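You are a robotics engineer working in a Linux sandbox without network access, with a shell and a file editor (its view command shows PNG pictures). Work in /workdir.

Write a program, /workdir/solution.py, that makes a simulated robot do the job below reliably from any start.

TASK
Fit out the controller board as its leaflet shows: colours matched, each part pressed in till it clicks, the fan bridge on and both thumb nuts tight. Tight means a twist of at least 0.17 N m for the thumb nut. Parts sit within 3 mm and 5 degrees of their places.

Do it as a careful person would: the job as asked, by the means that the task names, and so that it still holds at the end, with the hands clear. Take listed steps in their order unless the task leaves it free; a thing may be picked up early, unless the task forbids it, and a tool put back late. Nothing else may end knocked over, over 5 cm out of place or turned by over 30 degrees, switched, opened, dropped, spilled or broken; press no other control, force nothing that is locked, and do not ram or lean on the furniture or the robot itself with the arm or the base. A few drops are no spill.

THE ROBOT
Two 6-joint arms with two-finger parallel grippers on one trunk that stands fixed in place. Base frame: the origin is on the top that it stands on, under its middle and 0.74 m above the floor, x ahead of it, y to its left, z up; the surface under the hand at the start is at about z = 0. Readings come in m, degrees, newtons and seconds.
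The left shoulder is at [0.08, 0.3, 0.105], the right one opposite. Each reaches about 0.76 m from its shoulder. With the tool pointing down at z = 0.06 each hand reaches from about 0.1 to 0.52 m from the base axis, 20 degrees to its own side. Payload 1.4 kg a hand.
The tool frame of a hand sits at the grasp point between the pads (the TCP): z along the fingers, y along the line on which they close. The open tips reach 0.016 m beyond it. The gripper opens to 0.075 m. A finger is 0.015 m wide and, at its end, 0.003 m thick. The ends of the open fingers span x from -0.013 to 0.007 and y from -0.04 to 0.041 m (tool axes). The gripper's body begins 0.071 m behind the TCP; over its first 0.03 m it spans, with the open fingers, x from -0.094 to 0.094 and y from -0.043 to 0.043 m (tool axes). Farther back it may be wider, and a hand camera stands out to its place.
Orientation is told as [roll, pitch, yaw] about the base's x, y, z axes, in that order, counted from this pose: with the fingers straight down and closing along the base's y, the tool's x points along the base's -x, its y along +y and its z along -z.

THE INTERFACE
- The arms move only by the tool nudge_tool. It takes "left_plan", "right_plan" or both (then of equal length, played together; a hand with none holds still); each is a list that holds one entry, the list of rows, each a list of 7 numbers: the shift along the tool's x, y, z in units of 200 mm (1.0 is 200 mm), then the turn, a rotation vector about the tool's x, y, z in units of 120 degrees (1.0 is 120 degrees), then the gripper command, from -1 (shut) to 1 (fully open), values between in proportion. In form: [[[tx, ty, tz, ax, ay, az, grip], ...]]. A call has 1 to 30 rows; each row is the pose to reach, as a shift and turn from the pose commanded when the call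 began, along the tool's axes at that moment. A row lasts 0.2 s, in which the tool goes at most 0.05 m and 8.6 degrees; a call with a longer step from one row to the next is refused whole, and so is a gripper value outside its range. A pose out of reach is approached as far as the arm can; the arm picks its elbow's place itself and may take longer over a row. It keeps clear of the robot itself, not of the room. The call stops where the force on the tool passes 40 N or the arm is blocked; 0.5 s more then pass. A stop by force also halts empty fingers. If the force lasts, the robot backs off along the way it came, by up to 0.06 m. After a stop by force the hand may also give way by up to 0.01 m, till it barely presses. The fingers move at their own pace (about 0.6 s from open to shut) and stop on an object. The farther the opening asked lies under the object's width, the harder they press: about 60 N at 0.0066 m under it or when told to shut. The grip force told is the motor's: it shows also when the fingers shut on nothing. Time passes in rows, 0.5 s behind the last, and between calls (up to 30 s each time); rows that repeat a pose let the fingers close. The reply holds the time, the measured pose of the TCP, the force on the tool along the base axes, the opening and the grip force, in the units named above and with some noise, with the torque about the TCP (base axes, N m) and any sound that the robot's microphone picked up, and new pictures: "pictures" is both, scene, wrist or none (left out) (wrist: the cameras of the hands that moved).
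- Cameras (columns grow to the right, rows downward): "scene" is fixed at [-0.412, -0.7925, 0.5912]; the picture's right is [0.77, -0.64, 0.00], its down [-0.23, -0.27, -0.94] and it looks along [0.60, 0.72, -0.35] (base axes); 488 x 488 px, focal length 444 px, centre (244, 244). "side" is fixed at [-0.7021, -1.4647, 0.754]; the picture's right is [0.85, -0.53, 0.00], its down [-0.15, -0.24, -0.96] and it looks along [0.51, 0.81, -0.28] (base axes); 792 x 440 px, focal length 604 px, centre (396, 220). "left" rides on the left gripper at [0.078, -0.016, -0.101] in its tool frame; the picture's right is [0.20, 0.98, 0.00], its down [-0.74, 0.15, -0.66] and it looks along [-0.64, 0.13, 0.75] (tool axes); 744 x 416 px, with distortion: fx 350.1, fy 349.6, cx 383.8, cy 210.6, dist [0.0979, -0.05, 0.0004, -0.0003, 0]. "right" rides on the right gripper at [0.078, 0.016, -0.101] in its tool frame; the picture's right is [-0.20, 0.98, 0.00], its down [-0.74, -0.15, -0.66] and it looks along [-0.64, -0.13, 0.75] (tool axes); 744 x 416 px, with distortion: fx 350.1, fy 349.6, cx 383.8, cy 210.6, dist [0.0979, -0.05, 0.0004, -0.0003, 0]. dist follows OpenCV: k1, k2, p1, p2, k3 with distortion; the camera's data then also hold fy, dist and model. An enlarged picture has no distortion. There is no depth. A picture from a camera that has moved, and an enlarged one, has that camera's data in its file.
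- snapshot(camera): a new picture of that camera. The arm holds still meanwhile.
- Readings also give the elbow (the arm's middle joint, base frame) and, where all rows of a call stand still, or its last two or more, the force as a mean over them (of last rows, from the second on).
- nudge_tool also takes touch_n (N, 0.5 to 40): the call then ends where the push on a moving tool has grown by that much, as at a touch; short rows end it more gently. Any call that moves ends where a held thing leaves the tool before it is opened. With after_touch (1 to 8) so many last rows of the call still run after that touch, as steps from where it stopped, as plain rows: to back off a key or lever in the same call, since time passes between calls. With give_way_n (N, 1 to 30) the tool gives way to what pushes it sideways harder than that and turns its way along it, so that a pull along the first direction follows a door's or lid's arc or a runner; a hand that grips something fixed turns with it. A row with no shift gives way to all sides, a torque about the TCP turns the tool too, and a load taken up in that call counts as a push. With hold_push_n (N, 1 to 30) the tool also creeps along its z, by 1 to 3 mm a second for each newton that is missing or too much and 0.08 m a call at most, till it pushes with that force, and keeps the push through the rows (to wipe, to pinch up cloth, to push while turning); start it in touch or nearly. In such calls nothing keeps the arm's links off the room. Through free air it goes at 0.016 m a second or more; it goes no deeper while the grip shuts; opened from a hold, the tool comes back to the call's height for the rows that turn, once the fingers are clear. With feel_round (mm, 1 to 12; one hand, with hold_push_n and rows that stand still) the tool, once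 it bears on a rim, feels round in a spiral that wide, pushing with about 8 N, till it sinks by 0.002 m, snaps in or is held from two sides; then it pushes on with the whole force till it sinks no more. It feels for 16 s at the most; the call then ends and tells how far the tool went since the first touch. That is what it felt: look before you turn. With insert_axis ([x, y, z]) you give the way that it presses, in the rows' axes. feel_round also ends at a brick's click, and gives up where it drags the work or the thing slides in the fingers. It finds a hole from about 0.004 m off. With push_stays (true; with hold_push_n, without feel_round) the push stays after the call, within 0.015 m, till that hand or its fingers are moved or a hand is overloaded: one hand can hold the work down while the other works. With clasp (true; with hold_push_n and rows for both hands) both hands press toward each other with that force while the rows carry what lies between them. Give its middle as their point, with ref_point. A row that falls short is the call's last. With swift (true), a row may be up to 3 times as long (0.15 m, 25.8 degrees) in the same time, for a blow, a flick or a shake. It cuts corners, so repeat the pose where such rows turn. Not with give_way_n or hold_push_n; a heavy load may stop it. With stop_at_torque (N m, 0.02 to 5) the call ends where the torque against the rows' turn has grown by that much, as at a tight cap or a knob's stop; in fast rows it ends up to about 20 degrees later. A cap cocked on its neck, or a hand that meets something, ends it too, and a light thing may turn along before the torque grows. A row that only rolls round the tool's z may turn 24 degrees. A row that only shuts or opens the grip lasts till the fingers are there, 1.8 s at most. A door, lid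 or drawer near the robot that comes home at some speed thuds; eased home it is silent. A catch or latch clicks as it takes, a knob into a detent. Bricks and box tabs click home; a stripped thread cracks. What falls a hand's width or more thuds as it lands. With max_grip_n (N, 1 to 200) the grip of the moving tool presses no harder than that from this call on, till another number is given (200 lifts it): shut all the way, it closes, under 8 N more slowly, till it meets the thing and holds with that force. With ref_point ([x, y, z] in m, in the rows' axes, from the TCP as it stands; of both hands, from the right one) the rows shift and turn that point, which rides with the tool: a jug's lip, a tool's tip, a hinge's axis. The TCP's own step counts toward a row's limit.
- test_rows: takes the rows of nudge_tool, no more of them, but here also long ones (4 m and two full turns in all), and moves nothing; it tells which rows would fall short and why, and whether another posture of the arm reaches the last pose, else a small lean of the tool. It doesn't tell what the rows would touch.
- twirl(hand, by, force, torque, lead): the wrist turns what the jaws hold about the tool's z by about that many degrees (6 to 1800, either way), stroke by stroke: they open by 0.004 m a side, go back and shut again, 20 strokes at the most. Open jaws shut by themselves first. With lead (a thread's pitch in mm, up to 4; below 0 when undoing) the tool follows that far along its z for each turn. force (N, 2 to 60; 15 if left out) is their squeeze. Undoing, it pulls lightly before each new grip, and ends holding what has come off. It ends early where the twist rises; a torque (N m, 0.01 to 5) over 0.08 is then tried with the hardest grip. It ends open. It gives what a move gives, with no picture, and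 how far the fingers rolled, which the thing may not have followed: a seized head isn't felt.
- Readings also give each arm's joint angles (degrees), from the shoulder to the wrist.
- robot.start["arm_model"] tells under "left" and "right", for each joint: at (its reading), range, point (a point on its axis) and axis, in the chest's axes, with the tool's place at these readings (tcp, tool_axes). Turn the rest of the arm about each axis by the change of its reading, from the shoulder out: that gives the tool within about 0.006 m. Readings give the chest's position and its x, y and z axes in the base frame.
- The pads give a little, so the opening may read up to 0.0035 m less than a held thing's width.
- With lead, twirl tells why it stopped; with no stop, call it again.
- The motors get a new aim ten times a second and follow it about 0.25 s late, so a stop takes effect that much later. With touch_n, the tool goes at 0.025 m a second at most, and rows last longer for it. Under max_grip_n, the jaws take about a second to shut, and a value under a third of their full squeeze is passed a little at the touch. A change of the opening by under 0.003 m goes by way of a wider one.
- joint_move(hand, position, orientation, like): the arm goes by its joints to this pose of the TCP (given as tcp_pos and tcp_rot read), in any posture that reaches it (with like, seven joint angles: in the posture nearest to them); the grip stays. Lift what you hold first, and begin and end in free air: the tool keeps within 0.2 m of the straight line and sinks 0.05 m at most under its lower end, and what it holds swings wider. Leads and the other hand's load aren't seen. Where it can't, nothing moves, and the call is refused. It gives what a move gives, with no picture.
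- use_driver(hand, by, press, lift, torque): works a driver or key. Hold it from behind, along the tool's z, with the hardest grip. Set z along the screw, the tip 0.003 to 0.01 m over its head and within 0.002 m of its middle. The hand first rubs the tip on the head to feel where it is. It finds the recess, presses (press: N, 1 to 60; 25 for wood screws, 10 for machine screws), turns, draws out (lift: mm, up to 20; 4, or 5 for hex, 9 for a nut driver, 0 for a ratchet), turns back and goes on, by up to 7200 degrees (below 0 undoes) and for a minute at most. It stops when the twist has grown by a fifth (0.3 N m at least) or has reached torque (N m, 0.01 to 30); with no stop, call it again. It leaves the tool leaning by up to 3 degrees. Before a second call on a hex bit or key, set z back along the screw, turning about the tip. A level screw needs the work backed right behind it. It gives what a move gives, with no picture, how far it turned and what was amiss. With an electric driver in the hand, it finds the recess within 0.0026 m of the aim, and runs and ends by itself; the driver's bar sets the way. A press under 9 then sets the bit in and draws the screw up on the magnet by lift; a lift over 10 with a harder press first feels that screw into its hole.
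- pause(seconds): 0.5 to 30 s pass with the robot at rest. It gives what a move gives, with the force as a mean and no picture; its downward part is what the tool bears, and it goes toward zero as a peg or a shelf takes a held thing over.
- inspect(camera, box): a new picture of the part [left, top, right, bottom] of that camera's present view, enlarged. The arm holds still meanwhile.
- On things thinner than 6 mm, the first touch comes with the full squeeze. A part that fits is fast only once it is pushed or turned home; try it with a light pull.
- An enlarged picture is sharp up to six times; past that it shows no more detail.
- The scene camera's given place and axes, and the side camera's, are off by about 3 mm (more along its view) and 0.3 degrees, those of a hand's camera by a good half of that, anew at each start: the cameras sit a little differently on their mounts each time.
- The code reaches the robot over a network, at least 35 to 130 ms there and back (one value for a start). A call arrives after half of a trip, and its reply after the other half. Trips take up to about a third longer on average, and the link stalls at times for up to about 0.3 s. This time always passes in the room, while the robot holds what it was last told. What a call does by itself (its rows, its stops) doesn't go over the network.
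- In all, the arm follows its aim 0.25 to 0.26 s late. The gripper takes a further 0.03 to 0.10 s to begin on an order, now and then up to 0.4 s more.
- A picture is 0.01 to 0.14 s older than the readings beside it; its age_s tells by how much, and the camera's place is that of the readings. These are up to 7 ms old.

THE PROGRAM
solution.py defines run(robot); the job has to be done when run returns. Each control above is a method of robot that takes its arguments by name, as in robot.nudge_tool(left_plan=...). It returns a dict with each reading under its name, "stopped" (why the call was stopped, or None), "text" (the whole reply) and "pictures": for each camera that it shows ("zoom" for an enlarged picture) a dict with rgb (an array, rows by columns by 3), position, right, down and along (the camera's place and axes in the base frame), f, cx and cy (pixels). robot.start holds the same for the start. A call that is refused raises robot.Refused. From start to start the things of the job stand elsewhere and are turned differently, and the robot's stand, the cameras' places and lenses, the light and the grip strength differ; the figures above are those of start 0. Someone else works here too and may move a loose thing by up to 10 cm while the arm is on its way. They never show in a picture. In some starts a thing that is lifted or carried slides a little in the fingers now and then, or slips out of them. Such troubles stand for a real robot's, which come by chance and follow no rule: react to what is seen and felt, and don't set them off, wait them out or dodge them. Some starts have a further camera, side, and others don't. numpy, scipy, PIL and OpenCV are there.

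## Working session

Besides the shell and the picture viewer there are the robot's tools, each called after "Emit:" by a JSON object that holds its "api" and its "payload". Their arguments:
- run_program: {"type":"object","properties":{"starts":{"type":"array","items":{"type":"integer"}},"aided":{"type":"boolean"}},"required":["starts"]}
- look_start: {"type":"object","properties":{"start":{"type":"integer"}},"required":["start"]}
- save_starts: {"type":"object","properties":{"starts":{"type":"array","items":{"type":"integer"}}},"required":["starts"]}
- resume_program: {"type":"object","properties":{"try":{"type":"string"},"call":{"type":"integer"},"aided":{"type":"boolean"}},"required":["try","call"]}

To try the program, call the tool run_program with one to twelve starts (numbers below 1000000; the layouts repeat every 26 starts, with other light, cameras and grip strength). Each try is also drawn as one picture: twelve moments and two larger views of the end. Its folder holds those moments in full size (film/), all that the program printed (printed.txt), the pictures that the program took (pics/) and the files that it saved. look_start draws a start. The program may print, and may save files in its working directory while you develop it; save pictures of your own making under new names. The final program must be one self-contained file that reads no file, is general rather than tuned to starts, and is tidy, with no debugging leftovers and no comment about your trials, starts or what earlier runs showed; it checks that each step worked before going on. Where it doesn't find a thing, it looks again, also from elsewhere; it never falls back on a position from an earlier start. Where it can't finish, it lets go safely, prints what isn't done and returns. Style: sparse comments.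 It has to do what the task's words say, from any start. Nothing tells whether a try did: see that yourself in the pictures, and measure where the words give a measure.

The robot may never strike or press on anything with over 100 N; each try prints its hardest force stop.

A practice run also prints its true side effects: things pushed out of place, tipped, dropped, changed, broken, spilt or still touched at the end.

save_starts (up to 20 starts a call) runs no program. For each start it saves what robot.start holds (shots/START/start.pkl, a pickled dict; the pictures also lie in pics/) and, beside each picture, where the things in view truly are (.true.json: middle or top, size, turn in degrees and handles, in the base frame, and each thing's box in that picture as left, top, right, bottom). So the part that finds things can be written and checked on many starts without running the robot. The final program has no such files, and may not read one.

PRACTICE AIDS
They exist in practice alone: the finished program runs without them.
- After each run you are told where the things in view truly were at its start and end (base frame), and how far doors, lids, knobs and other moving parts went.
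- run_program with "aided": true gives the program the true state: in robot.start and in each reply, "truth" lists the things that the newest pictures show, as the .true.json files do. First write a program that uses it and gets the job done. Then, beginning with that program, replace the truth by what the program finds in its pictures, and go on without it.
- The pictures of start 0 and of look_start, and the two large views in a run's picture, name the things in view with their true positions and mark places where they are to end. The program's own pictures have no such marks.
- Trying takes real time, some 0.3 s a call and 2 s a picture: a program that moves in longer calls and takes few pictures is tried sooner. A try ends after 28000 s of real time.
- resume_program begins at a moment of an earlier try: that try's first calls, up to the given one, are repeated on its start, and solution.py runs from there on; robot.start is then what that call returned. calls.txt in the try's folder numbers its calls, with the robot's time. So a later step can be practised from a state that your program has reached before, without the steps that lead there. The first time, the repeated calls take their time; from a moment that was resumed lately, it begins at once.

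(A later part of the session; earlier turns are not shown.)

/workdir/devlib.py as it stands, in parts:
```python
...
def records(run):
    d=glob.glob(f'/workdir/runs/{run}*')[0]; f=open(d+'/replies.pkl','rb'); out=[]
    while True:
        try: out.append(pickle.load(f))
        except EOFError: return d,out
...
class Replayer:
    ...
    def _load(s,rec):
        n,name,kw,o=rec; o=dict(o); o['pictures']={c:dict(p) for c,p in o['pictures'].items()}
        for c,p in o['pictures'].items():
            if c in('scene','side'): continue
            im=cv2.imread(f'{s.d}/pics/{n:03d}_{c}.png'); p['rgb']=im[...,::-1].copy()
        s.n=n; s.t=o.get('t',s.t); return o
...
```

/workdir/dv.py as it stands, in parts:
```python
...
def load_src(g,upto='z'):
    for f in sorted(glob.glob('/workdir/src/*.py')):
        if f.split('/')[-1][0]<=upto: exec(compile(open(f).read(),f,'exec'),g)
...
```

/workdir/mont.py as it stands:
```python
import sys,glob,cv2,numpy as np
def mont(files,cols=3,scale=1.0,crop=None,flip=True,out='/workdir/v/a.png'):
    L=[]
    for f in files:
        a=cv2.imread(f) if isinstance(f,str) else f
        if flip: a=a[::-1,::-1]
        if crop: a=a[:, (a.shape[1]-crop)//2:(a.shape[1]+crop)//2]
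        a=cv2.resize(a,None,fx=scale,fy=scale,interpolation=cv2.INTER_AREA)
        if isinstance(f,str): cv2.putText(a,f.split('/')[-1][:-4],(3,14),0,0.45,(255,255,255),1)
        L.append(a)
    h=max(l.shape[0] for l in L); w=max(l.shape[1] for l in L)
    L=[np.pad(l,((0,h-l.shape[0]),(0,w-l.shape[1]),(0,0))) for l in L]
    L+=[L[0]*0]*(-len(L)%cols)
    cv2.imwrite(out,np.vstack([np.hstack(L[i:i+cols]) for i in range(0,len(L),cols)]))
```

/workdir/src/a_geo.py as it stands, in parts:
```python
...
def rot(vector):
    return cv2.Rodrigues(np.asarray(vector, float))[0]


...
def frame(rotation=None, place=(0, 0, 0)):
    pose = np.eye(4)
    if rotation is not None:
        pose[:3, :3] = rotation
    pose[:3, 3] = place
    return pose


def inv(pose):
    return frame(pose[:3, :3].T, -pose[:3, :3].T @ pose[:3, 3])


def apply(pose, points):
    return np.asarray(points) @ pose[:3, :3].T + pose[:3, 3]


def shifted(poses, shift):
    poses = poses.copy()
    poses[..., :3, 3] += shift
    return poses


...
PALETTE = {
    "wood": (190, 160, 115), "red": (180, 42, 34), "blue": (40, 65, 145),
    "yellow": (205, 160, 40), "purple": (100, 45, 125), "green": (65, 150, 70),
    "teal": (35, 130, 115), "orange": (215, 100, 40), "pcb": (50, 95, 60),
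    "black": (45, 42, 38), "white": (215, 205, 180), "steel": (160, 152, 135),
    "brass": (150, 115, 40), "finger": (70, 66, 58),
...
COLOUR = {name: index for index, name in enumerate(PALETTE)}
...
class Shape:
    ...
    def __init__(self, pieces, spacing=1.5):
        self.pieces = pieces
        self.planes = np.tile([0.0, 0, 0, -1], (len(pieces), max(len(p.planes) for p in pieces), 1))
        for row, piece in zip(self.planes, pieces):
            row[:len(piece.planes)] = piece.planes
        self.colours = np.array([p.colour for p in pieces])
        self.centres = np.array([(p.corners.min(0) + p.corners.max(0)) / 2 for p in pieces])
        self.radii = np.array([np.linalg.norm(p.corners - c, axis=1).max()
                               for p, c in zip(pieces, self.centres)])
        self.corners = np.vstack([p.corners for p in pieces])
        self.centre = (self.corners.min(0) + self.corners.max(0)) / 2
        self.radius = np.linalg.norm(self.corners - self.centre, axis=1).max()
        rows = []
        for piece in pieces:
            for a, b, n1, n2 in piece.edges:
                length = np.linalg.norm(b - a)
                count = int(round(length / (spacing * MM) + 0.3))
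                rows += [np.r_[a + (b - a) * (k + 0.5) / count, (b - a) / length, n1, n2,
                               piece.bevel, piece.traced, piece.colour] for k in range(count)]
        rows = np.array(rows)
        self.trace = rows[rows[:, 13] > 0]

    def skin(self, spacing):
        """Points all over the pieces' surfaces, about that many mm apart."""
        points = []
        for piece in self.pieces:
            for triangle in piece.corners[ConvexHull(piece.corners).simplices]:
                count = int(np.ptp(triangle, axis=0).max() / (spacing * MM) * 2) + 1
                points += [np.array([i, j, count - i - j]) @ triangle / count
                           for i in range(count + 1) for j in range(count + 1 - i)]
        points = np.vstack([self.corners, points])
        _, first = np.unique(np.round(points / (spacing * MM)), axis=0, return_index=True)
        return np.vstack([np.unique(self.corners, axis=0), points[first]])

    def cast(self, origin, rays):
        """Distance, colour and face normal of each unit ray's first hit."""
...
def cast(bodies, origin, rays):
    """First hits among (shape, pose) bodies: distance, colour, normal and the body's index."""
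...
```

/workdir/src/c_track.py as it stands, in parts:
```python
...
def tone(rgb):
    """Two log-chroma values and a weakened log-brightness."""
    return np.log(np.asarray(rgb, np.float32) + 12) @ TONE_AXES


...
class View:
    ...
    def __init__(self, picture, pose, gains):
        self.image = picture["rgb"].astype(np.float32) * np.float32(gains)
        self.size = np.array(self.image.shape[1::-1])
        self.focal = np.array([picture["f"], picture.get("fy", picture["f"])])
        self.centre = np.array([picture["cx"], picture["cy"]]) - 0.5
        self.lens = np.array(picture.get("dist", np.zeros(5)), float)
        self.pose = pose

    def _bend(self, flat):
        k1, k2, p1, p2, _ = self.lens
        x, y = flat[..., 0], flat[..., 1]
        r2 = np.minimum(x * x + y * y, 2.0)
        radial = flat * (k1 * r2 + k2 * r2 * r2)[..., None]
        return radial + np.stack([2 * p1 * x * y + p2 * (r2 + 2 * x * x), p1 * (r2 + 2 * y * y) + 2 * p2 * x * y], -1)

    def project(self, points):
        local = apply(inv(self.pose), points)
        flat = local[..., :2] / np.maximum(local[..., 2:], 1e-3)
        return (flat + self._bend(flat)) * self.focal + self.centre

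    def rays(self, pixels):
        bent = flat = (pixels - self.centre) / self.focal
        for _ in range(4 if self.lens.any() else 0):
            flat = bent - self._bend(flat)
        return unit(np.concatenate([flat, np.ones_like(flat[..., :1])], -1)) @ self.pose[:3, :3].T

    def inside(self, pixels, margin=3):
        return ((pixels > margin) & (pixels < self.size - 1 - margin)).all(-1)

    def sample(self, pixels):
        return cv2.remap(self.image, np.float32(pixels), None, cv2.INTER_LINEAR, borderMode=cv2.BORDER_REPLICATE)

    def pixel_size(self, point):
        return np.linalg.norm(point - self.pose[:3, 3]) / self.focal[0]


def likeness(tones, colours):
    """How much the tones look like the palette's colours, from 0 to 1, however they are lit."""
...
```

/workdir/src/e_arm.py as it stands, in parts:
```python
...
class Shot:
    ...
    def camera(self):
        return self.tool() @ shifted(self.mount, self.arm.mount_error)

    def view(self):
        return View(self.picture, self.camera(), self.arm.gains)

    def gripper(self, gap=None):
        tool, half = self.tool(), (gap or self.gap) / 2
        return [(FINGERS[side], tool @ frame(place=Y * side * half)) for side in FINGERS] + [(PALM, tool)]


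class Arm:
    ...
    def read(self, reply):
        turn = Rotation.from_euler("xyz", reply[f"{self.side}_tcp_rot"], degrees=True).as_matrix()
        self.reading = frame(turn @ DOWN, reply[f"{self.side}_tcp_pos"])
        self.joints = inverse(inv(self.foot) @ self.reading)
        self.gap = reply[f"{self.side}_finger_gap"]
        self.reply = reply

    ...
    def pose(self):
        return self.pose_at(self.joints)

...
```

View /workdir/v/a.png

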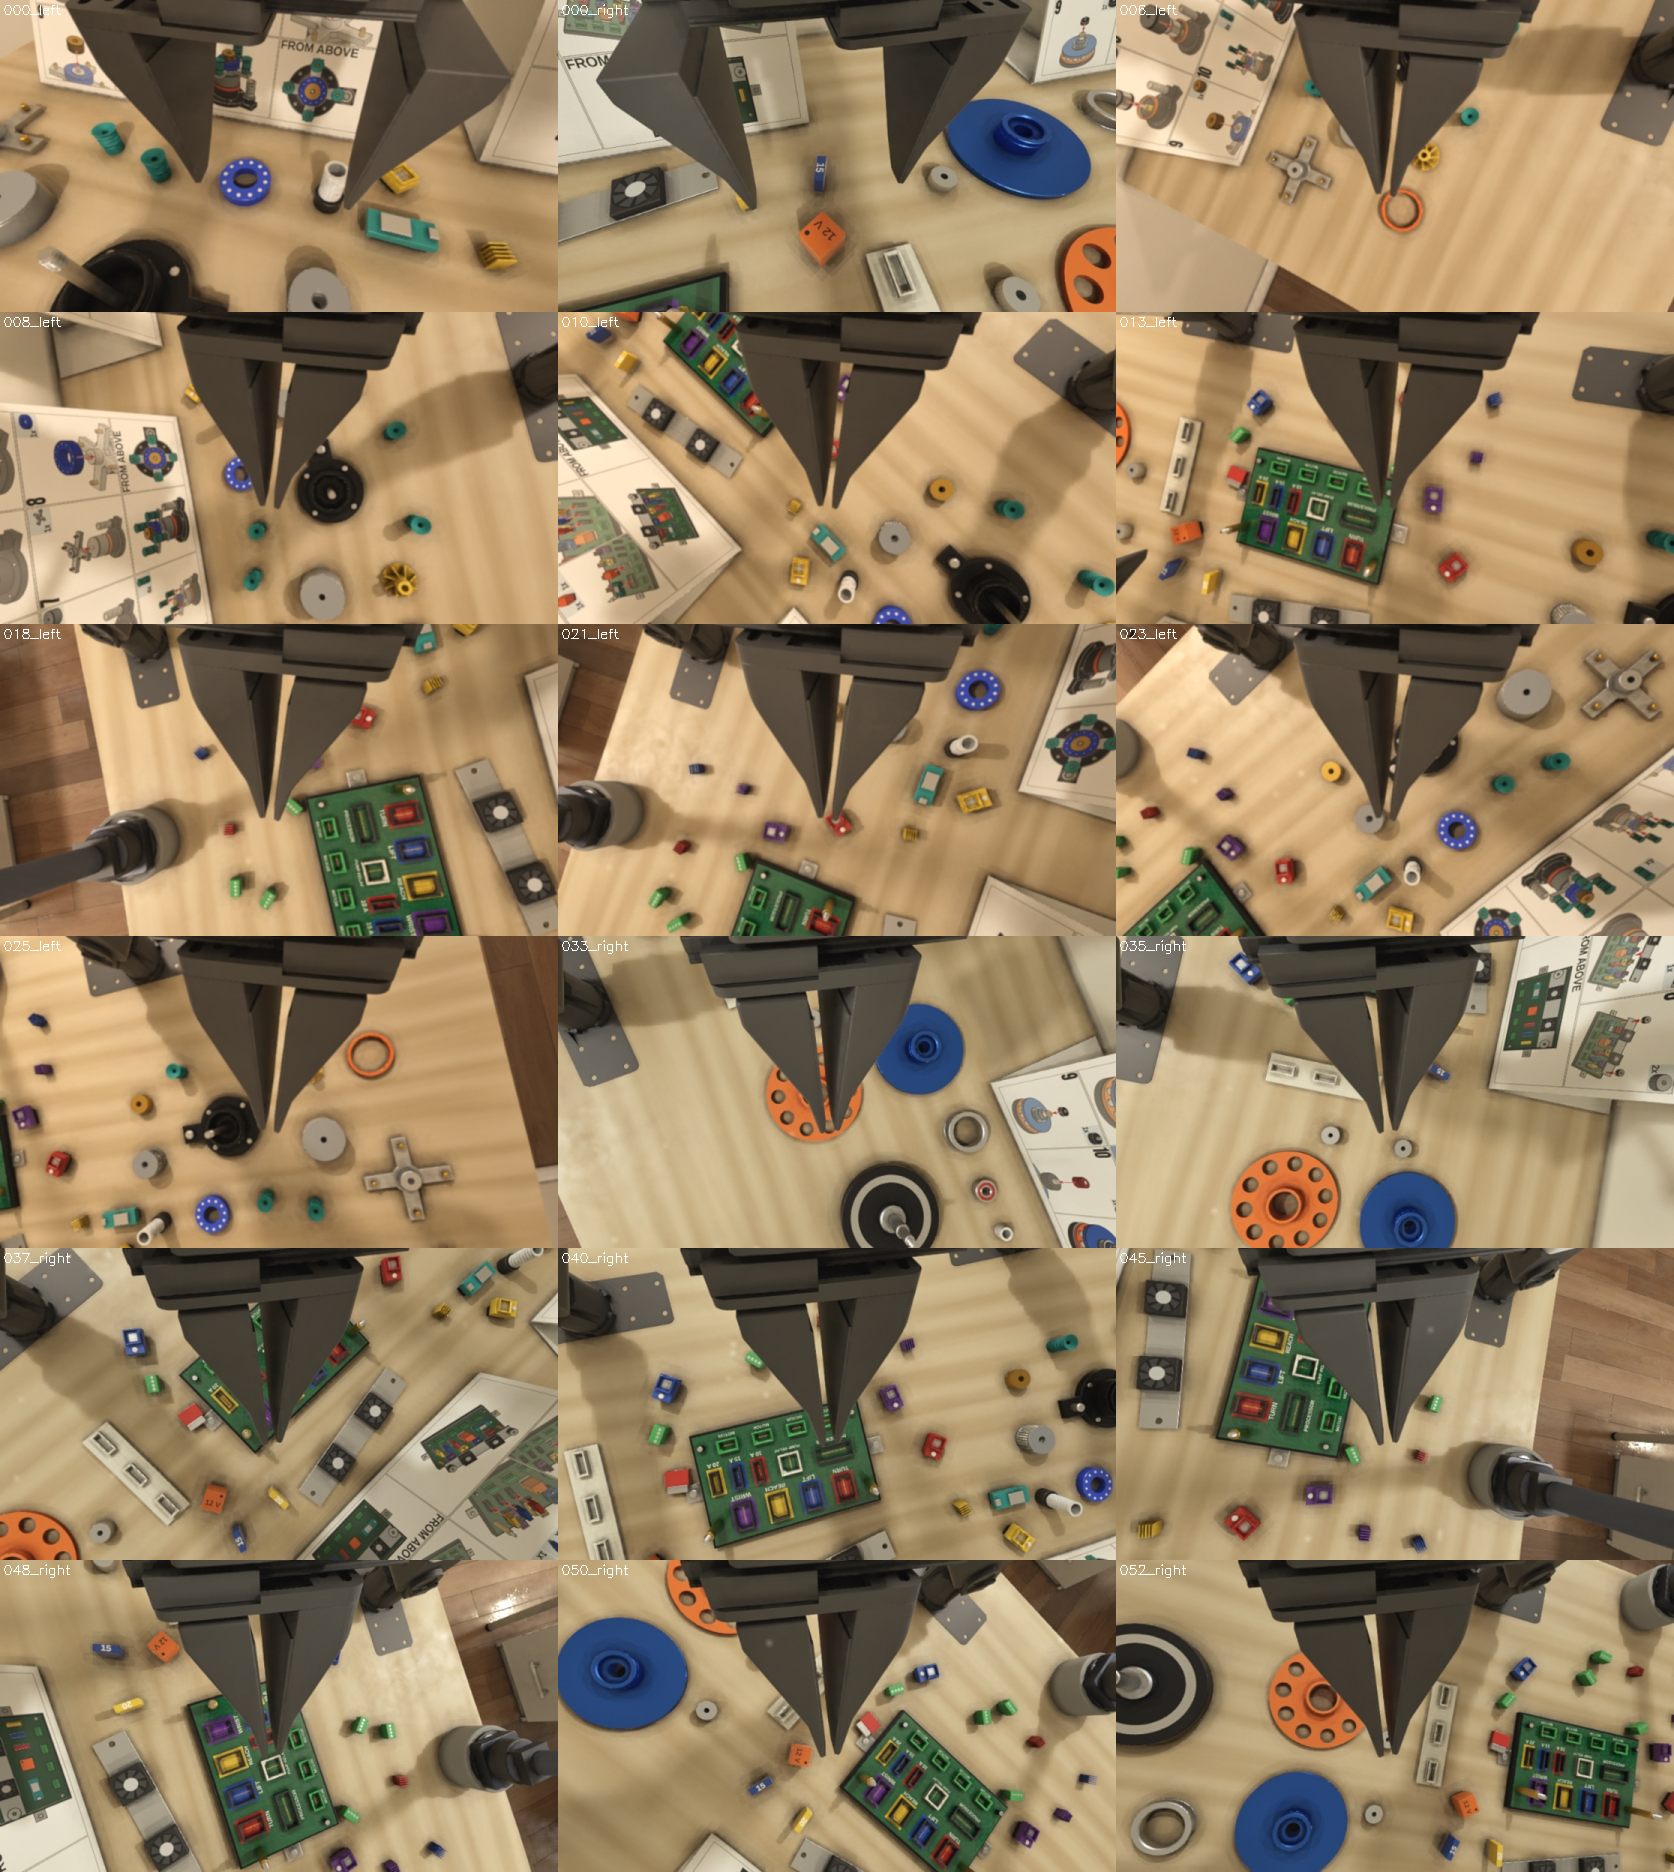

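```bash
cd /workdir && python -c "
from mont import *
import glob
f=[]
for s in (1,2,5,8,11,14,15,19,23):
    L=sorted(glob.glob(f'runs/013_start{s}/pics/*_left.png'))[1:];R=sorted(glob.glob(f'runs/013_start{s}/pics/*_right.png'))[1:]
    f+=[L[3],R[3],R[5]]
mont(f,3,0.62)
"
```

```text
(no output)
```

View /workdir/v/a.png

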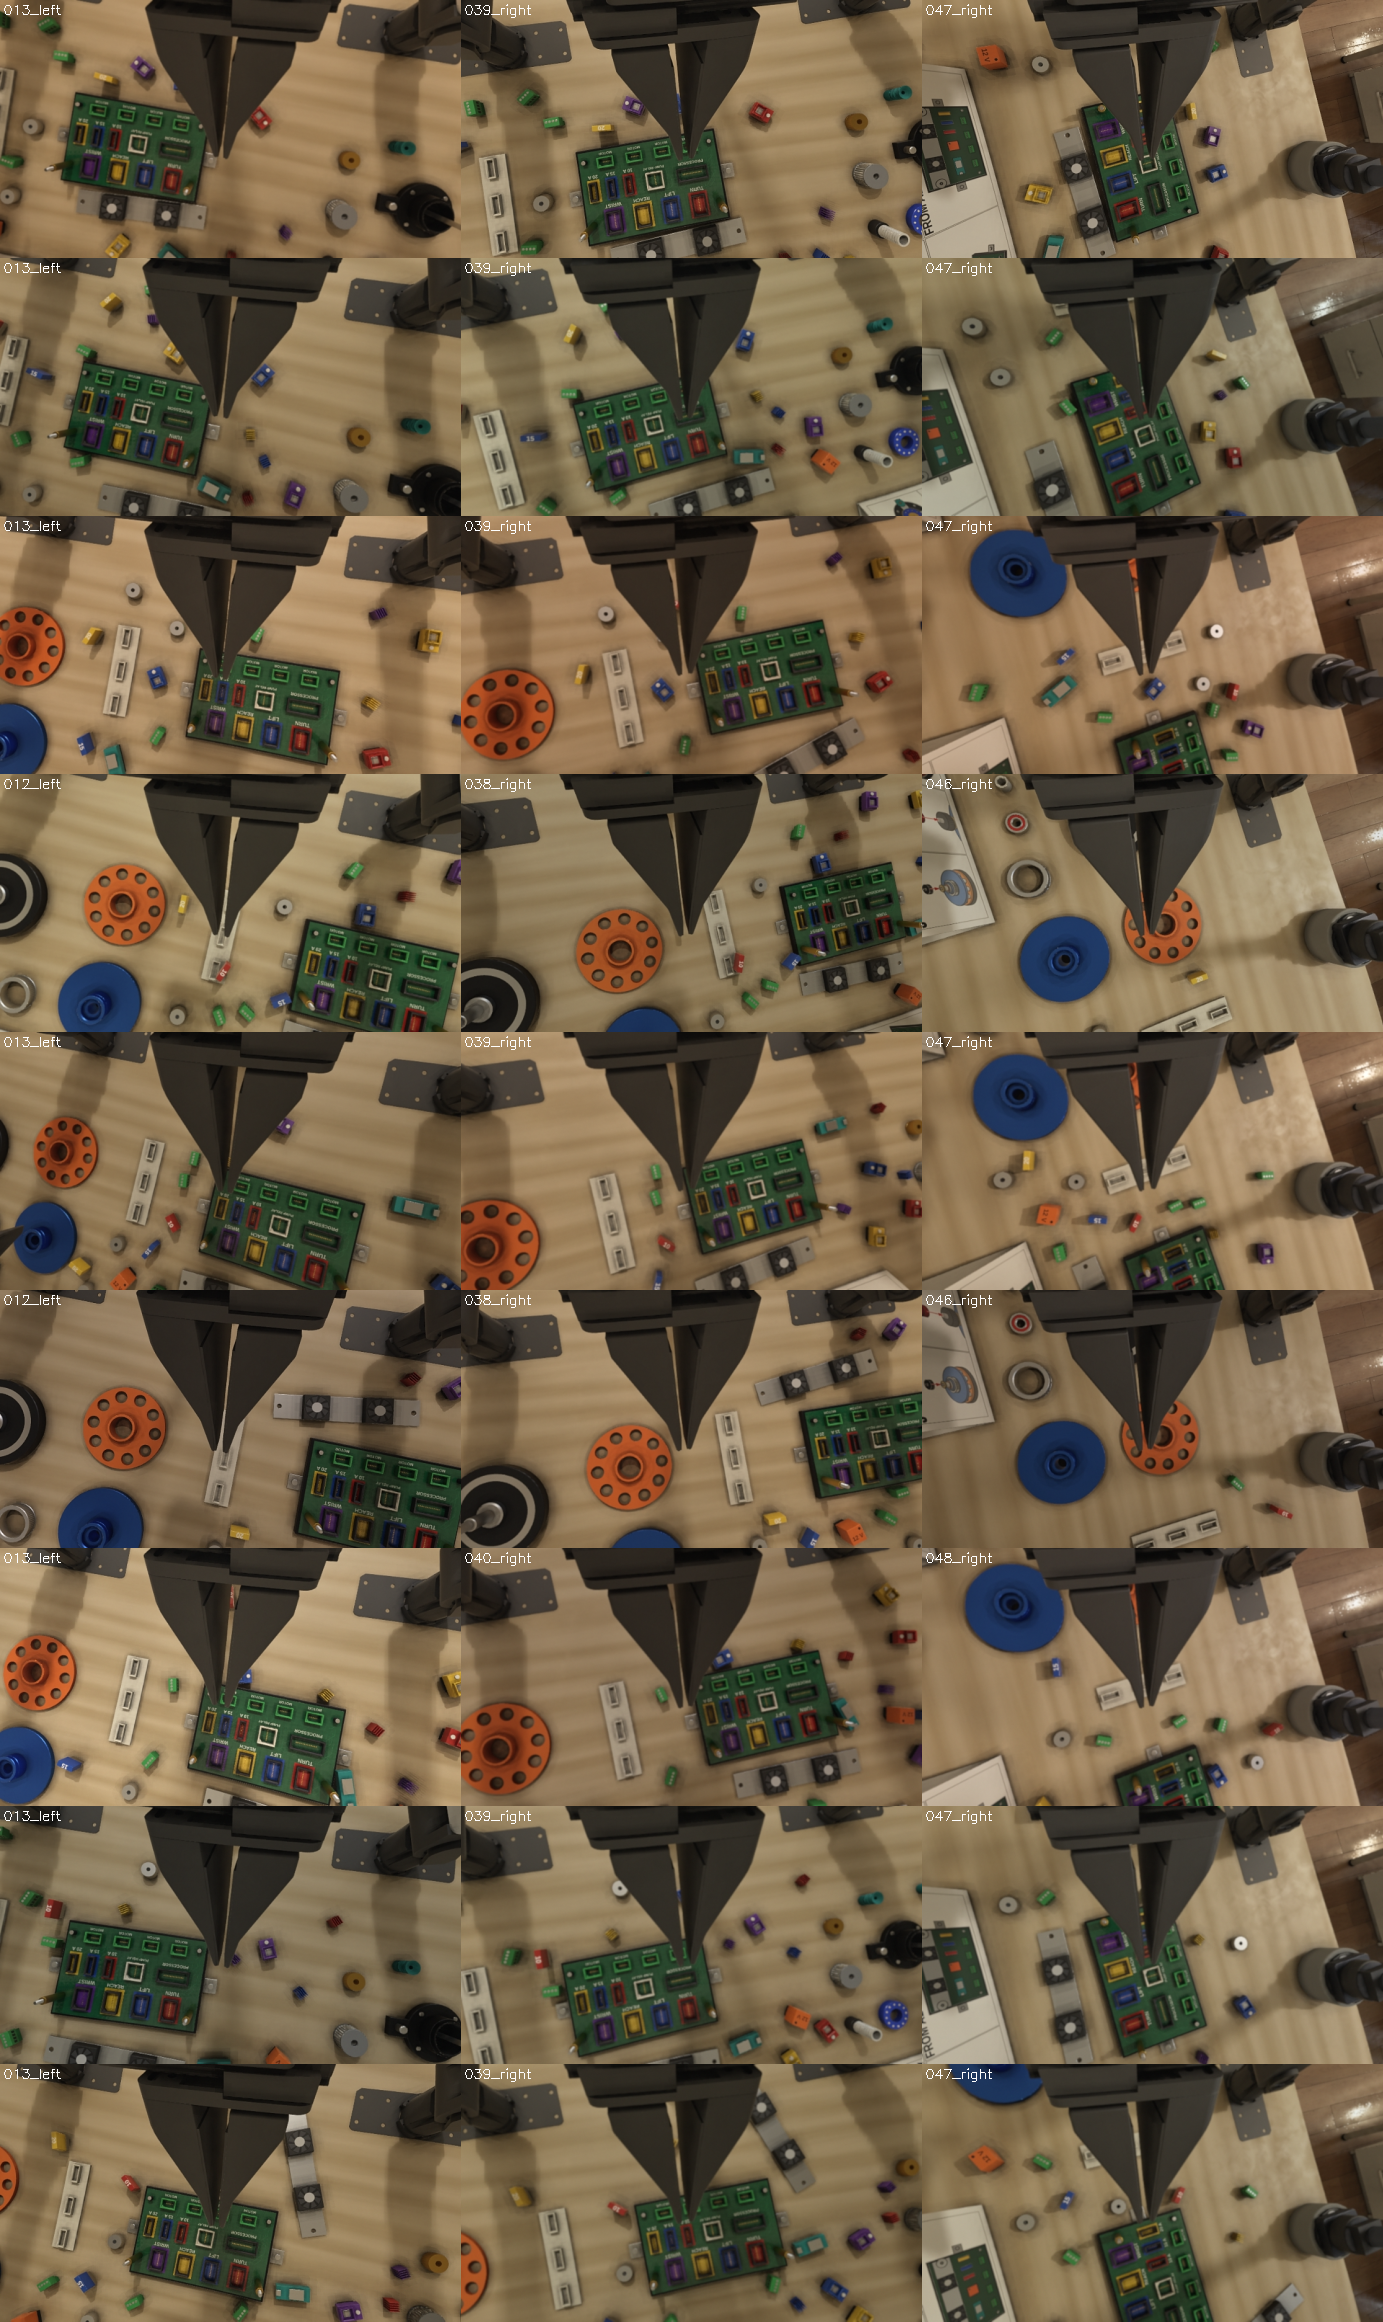

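```bash
cd /workdir && cat > off.py <<'EOF'
"""offline loading of recorded surveys"""
from dv import *
from devlib import *
def survey(g,run):
    R=Replayer(run); arms={h:g['Arm'](R,h) for h in('left','right')}; shots=[]
    for rec in R.L:
        if rec[1] in('snapshot','inspect'):
            o=R._load(rec); a=arms[rec[2]['camera']]; a.read(o)
            shots.append(g['Shot'](a,list(o['pictures'].values())[0]))
    return list(arms.values()),shots
STARTS=(0,1,2,5,8,11,14,15,19,23)
def runname(s): return f'013_start{s}/'
EOF
cat > t1.py <<'EOF'
from off import *
load_src(globals(),'e')
gx,gy=np.meshgrid(np.arange(.05,.5,.005),np.arange(-.45,.45,.005),indexing='ij'); P=np.stack([gx,gy,0*gx],-1)
for s in STARTS[:5]:
    arms,shots=survey(globals(),runname(s)); out=[]
    for sh in shots:
        v=sh.view(); px=v.project(P); ok=v.inside(px); c=v.sample(px)[ok]
        hit=cast(sh.gripper(),v.pose[:3,3],v.rays(px[ok]))[3]>=0
        out.append(np.median(c[~hit],0).astype(int).tolist())
    print(s,out[:8],'\n ',out[8:], sh.picture.keys() if s==0 else '', [round(x.camera()[2,3],3) for x in shots[:1]], shots[0].camera()[:3,2])
EOF
python t1.py
```

```text
Traceback (most recent call last):
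  File "/workdir/t1.py", line 5, in <module>
    arms,shots=survey(globals(),runname(s)); out=[]
               ~~~~~~^^^^^^^^^^^^^^^^^^^^^^
  File "/workdir/off.py", line 5, in survey
    R=Replayer(run); arms={h:g['Arm'](R,h) for h in('left','right')}; shots=[]
  File "/workdir/devlib.py", line 23, in __init__
    s.d,s.L=records(run); s.i=0; s.n=0; s.t=0; s.real=0; s.start=s._load(s.L[0])
            ~~~~~~~^^^^^
  File "/workdir/devlib.py", line 15, in records
    d=glob.glob(f'/workdir/runs/{run}*')[0]; f=open(d+'/replies.pkl','rb'); out=[]
                                               ~~~~^^^^^^^^^^^^^^^^^^^^^^^
FileNotFoundError: [Errno 2] No such file or directory: '/workdir/runs/013_start0/film/replies.pkl'
```

```bash
cd /workdir && sed -i "s|d=glob.glob(f'/workdir/runs/{run}\*')\[0\]|d=sorted(glob.glob(f'/workdir/runs/{run}*'))[0]|" devlib.py && sed -i "s|013_start{s}/|013_start{s}|" off.py && python t1.py
```

```text
[ WARN:0@1.754] global loadsave.cpp:275 findDecoder imread_('/workdir/runs/013_start0/pics/005_left.png'): can't open/read file: check file path/integrity
Traceback (most recent call last):
  File "/workdir/t1.py", line 5, in <module>
    arms,shots=survey(globals(),runname(s)); out=[]
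               ~~~~~~^^^^^^^^^^^^^^^^^^^^^^
  File "/workdir/off.py", line 8, in survey
    o=R._load(rec); a=arms[rec[2]['camera']]; a.read(o)
  File "/workdir/devlib.py", line 28, in _load
    im=cv2.imread(f'{s.d}/pics/{n:03d}_{c}.png'); p['rgb']=im[...,::-1].copy()
                                                           ~~^^^^^^^^^^
TypeError: 'NoneType' object is not subscriptable
```

```bash
cd /workdir && head -12 runs/013_start0/calls.txt | cut -c1-160; python -c "
from devlib import *
d,L=records('013_start0')
print([(r[0],r[1]) for r in L[:14]])"; ls runs/013_start0/pics | head -0
```

```text
1 0.8 s joint_move
2 2.5 s nudge_tool
3 5.5 s nudge_tool
4 6.5 s nudge_tool
5 6.6 s snapshot
6 8.5 s nudge_tool
7 8.6 s snapshot
8 10.5 s nudge_tool
9 10.6 s snapshot
10 12.2 s nudge_tool
11 12.4 s snapshot
12 16.2 s nudge_tool
[(0, 'start'), (1, 'joint_move'), (2, 'nudge_tool'), (3, 'nudge_tool'), (4, 'nudge_tool'), (5, 'snapshot'), (6, 'nudge_tool'), (7, 'snapshot'), (8, 'nudge_tool'), (9, 'snapshot'), (10, 'nudge_tool'), (11, 'snapshot'), (12, 'nudge_tool'), (13, 'nudge_tool')]
```

```bash
cd /workdir && python - <<'EOF'
s=open('devlib.py').read()
s=s.replace("s.d,s.L=records(run); s.i=0; s.n=0; s.t=0; s.real=0; s.start=s._load(s.L[0])",
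"""s.d,s.L=records(run); s.i=0; s.n=0; s.t=0; s.real=0; s.files={}
        for c in('left','right','zoom'):
            F=sorted(glob.glob(f'{s.d}/pics/*_{c}.png'),key=lambda f:int(f.split('/')[-1].split('_')[0]))
            s.files.update(zip([(r[0],c) for r in s.L if c in r[3]['pictures']],F))
        s.start=s._load(s.L[0])""")
s=s.replace("cv2.imread(f'{s.d}/pics/{n:03d}_{c}.png')","cv2.imread(s.files[n,c])")
open('devlib.py','w').write(s)
EOF
python t1.py
```

```text
Traceback (most recent call last):
  File "/workdir/t1.py", line 5, in <module>
    arms,shots=survey(globals(),runname(s)); out=[]
               ~~~~~~^^^^^^^^^^^^^^^^^^^^^^
  File "/workdir/off.py", line 8, in survey
    o=R._load(rec); a=arms[rec[2]['camera']]; a.read(o)
                                              ~~~~~~^^^
  File "/workdir/src/e_arm.py", line 50, in read
    turn = Rotation.from_euler("xyz", reply[f"{self.side}_tcp_rot"], degrees=True).as_matrix()
                                      ~~~~~^^^^^^^^^^^^^^^^^^^^^^^^
KeyError: 'left_tcp_rot'
```

```bash
cd /workdir && python - <<'EOF'
s=open('off.py').read()
s=s.replace("o=R._load(rec); a=arms[rec[2]['camera']]; a.read(o)","o=R._load(rec); a=arms[rec[2]['camera']]")
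s=s.replace("    return list(arms","        elif 'left_tcp_rot' in rec[3]:\n            for a in arms.values(): a.read(rec[3])\n    return list(arms")
open('off.py','w').write(s)
EOF
python t1.py
```

```text
0 [[202, 165, 117], [160, 127, 87], [185, 150, 106], [185, 150, 105], [172, 142, 99], [186, 152, 107], [197, 160, 114], [194, 157, 111]] 
  [[191, 166, 125], [185, 162, 121], [157, 136, 99], [158, 136, 100], [165, 144, 105], [177, 156, 117], [178, 156, 117], [156, 135, 98]] dict_keys(['position', 'right', 'down', 'along', 'f', 'cx', 'cy', 'fy', 'dist', 'model', 'age_s', 'rgb']) [np.float64(0.385)] [ 0.12  0.01 -0.99]
1 [[132, 106, 79], [139, 111, 80], [135, 107, 75], [128, 103, 71], [141, 113, 79], [157, 126, 89], [147, 118, 83], [149, 119, 83]] 
  [[86, 74, 66], [143, 120, 85], [124, 104, 73], [134, 112, 79], [145, 122, 86], [139, 118, 86], [145, 122, 88], [132, 110, 77]]  [np.float64(0.384)] [ 0.12  0.01 -0.99]
2 [[127, 105, 77], [112, 94, 69], [132, 111, 79], [116, 99, 70], [122, 104, 73], [124, 103, 72], [138, 114, 82], [140, 116, 82]] 
  [[144, 127, 93], [141, 125, 91], [124, 108, 77], [119, 104, 75], [110, 96, 69], [117, 104, 76], [131, 116, 83], [115, 101, 72]]  [np.float64(0.384)] [ 0.12  0.01 -0.99]
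5 [[153, 125, 88], [142, 112, 84], [154, 125, 88], [150, 117, 84], [177, 144, 104], [152, 124, 89], [141, 115, 83], [143, 115, 80]] 
  [[132, 103, 71], [137, 98, 82], [130, 96, 70], [130, 98, 67], [133, 106, 75], [156, 123, 88], [150, 118, 84], [137, 102, 75]]  [np.float64(0.384)] [ 0.11  0.01 -0.99]
8 [[108, 90, 73], [108, 96, 76], [113, 98, 76], [137, 111, 83], [167, 141, 102], [162, 140, 101], [153, 130, 93], [142, 123, 89]] 
  [[137, 118, 86], [117, 98, 69], [123, 104, 80], [124, 103, 75], [140, 120, 87], [159, 135, 101], [141, 119, 87], [134, 110, 81]]  [np.float64(0.384)] [ 0.11  0.02 -0.99]
```

```bash
cd /workdir && cat > src/f_find.py <<'EOF'


# ---------------------------------------------------------------- recognising things

WOOD = COLOUR["wood"]
AROUND = len(PALETTE)


def level_grid(corner, cell, counts):
    steps = np.stack(np.meshgrid(*map(np.arange, counts), indexing="ij"), -1) * cell
    return corner + np.pad(steps, ((0, 0), (0, 0), (0, 1)))


def colour_shares(view, points):
    """For each point, the chances of the palette's colours; all zero where the view misses it."""
    pixels = view.project(points)
    seen = view.sees(pixels)
    shares = np.zeros(seen.shape + (len(PALETTE),), np.float32)
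    odds = likeness(tone(view.sample(pixels)[seen])[:, None], np.arange(len(PALETTE))) ** 2
    shares[seen] = odds / (odds.sum(1, keepdims=True) + 1e-4)
    return shares, seen


def best_views(views, point, radius, count):
    """The views that show most of the disc round the point, the nearer and steeper first."""
    ring = point + radius * np.array([[x, y, 0] for x in (-1, 0, 1) for y in (-1, 0, 1)])
    shown = np.array([view.sees(view.project(ring)).mean() for view in views])
    nearness = np.array([1 / view.pixel_size(point) for view in views])
    return [views[i] for i in np.argsort(-shown ** 3 * nearness)[:count] if shown[i] > 0.4]


class Patch:
    """A level square of the room as several views show it, for trying poses of a kind on."""

    def __init__(self, views, middle, kind, play, cell):
        self.kind, self.cell, self.middle = kind, cell, middle
        self.slide = int(play / cell) + 1
        self.half = int(kind.shape.radius * 1.3 / cell) + 6
        span = self.half + self.slide
        grid = level_grid(middle - np.array([span, span, 0]) * cell, cell, [2 * span + 1] * 2)
        self.eyes = [view.pose[:3, 3] for view in views]
        layers = []
        for view in views:
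            shares, seen = colour_shares(view, grid)
            wood, own = shares[..., [WOOD]], shares[..., [kind.colour]]
            inside = 1.4 * shares + 0.3 * own * (1 - shares) - 0.5 * wood - 0.4
            layers.append(np.dstack([inside, 0.3 * wood - own]) * seen[..., None])
        window = (2 * self.slide + 1,) * 2
        self.windows = np.lib.stride_tricks.sliding_window_view(np.float32(layers), window, axis=(1, 2))

    def paint(self, pose, eye):
        """The colours that the kind would show, with a margin round it."""
        shape = self.kind.shape
        world = apply(pose, shape.corners)
        flat = eye + (world - eye) * ((self.middle[2] - eye[2]) / (world[:, 2:] - eye[2]))
        places = np.int32((((flat - self.middle) / self.cell)[:, 1::-1] + self.half) * 16)
        outlines = np.split(places, np.cumsum([len(piece.corners) for piece in shape.pieces])[:-1])
        labels = np.zeros((2 * self.half + 1,) * 2, np.uint8)
        for index in shape.back_to_front(apply(inv(pose), eye)):
            cv2.fillConvexPoly(labels, cv2.convexHull(outlines[index]), int(shape.colours[index]), shift=4)
        covered = np.uint8(labels > 0)
        labels[cv2.dilate(covered, np.ones((7, 7))) > covered] = AROUND
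        labels[(cv2.erode(covered, np.ones((2, 2))) < covered) & (labels != AROUND)] = 0
        return labels

    def match(self, pose):
        """Slides the pose to its best place: the evidence summed, its mean, and the pose."""
        labels = np.array([self.paint(pose, eye) for eye in self.eyes])
        sums = self.windows[(*np.nonzero(labels), labels[labels > 0])].sum(0)
        best = np.unravel_index(sums.argmax(), sums.shape)
        moved = shifted(pose, np.r_[np.subtract(best, self.slide) * self.cell, 0])
        return sums.max(), sums.max() / max(((labels > 0) & (labels < AROUND)).sum(), 1), moved

    def matches(self, rests, yaws):
        found = []
        for rest, yaw in itertools.product(rests, yaws):
            pose = frame(rot(Z * yaw)) @ rest
            found.append(self.match(shifted(pose, (self.middle - apply(pose, self.kind.shape.centre)) * [1, 1, 0])))
        return sorted(found, key=lambda match: -match[0])
EOF
python - <<'EOF'
s=open('/workdir/src/a_geo.py').read()
s=s.replace('''    def skin(self, spacing):''','''    def back_to_front(self, eye):
        """The order in which to paint the pieces, judged by the faces of the thickest one."""
        core = self.planes[np.argmax([np.ptp(piece.corners, axis=0).prod() for piece in self.pieces])]
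        heights = self.centres @ core[:, :3].T + core[:, 3]
        facing = np.sign(core[:, :3] @ eye + core[:, 3])[heights.argmax(1)]
        return np.argsort(np.maximum(heights.max(1), 0) * facing)

    def skin(self, spacing):''')
s=s.replace('''        core = self.planes[np.argmax([np.ptp(piece.corners, axis=0).prod() for piece in self.pieces])]
        heights = self.centres @ core[:, :3].T + core[:, 3]
        facing = np.sign(core[:, :3] @ eye + core[:, 3])[heights.argmax(1)]''','''        heights = self.centres @ self.core[:, :3].T + self.core[:, 3]
        facing = np.sign(self.core[:, :3] @ eye + self.core[:, 3])[heights.argmax(1)]''').replace("of the thickest one","of the largest one")
s=s.replace('''        self.corners = np.vstack([p.corners for p in pieces])
''','''        self.core = max(pieces, key=lambda p: np.ptp(p.corners, axis=0).prod()).planes
        self.corners = np.vstack([p.corners for p in pieces])
''')
open('/workdir/src/a_geo.py','w').write(s)
s=open('/workdir/src/c_track.py').read()
s=s.replace('''        self.pose = pose

    def _bend''','''        self.pose = pose
        self.open = np.ones(self.size[::-1] // 4 + 1, bool)

    def block(self, bodies):
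        """Marks where the bodies hide the room."""
        pixels = np.indices(self.open.shape).reshape(2, -1).T[:, ::-1] * 4.0
        hidden = np.isfinite(cast(bodies, self.pose[:3, 3], self.rays(pixels))[0]).reshape(self.open.shape)
        self.open = ~ndimage.binary_dilation(hidden, iterations=2)

    def _bend''')
s=s.replace('''    def sample(self''','''    def sees(self, pixels):
        cells = np.clip(pixels / 4 + 0.5, 0, self.size // 4).astype(int)
        return self.inside(pixels) & self.open[cells[..., 1], cells[..., 0]]

    def sample(self''')
open('/workdir/src/c_track.py','w').write(s)
EOF
cat > t1.py <<'EOF'
from off import *
from mont import mont
load_src(globals(),'f')
def balance(shots):
    grid=level_grid(np.array([.05,-.45,0]),.005,(90,180)); C=[]
    for v in shots:
        px=v.project(grid); C.append(v.sample(px)[v.sees(px)])
    C=np.vstack(C); m=np.median(C,0)
    for _ in range(3):
        near=np.linalg.norm((tone(C)-tone(m))[:,:2],axis=1)<.06; m=np.median(C[near],0)
    return np.array(PALETTE['wood'])/m
ims=[]
for s in (0,5,14,19):
    arms,shots=survey(globals(),runname(s))
    def views():
        V=[]
        for sh in shots: v=sh.view(); v.block(sh.gripper()); V.append(v)
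        return V
    t=time.time(); V=views(); print(time.time()-t)
    for a in arms: a.gains=balance([v for v,sh in zip(V,shots) if sh.arm is a]); print(a.gains)
    V=views()
    for i in (3,13):
        v=V[i]; im=np.clip(v.image,0,255).astype(np.uint8); px=np.indices(im.shape[:2]).transpose(1,2,0)[...,::-1]*1.
        odds=likeness(tone(v.image)[:,:,None],np.arange(len(PALETTE)))**2; sh=odds/(odds.sum(2,keepdims=True)+1e-4)
        lab=(sh@np.array(list(PALETTE.values()))+(1-sh.sum(2))[...,None]*[255,0,255]).astype(np.uint8); lab[~v.sees(px)]=255
        if i==3 or s==14: ims+=[im[...,::-1],lab[...,::-1]]
mont(ims,2,1)
EOF
python t1.py
```

```text
0.39160704612731934
[0.95 0.98 1.  ]
[1.06 1.02 1.  ]
0.4221959114074707
[1.13 1.18 1.19]
[1.27 1.37 1.41]
0.3443152904510498
[1.37 1.39 1.35]
[1.29 1.31 1.31]
0.3997766971588135
[1.56 1.5  1.44]
[1.33 1.3  1.29]
```

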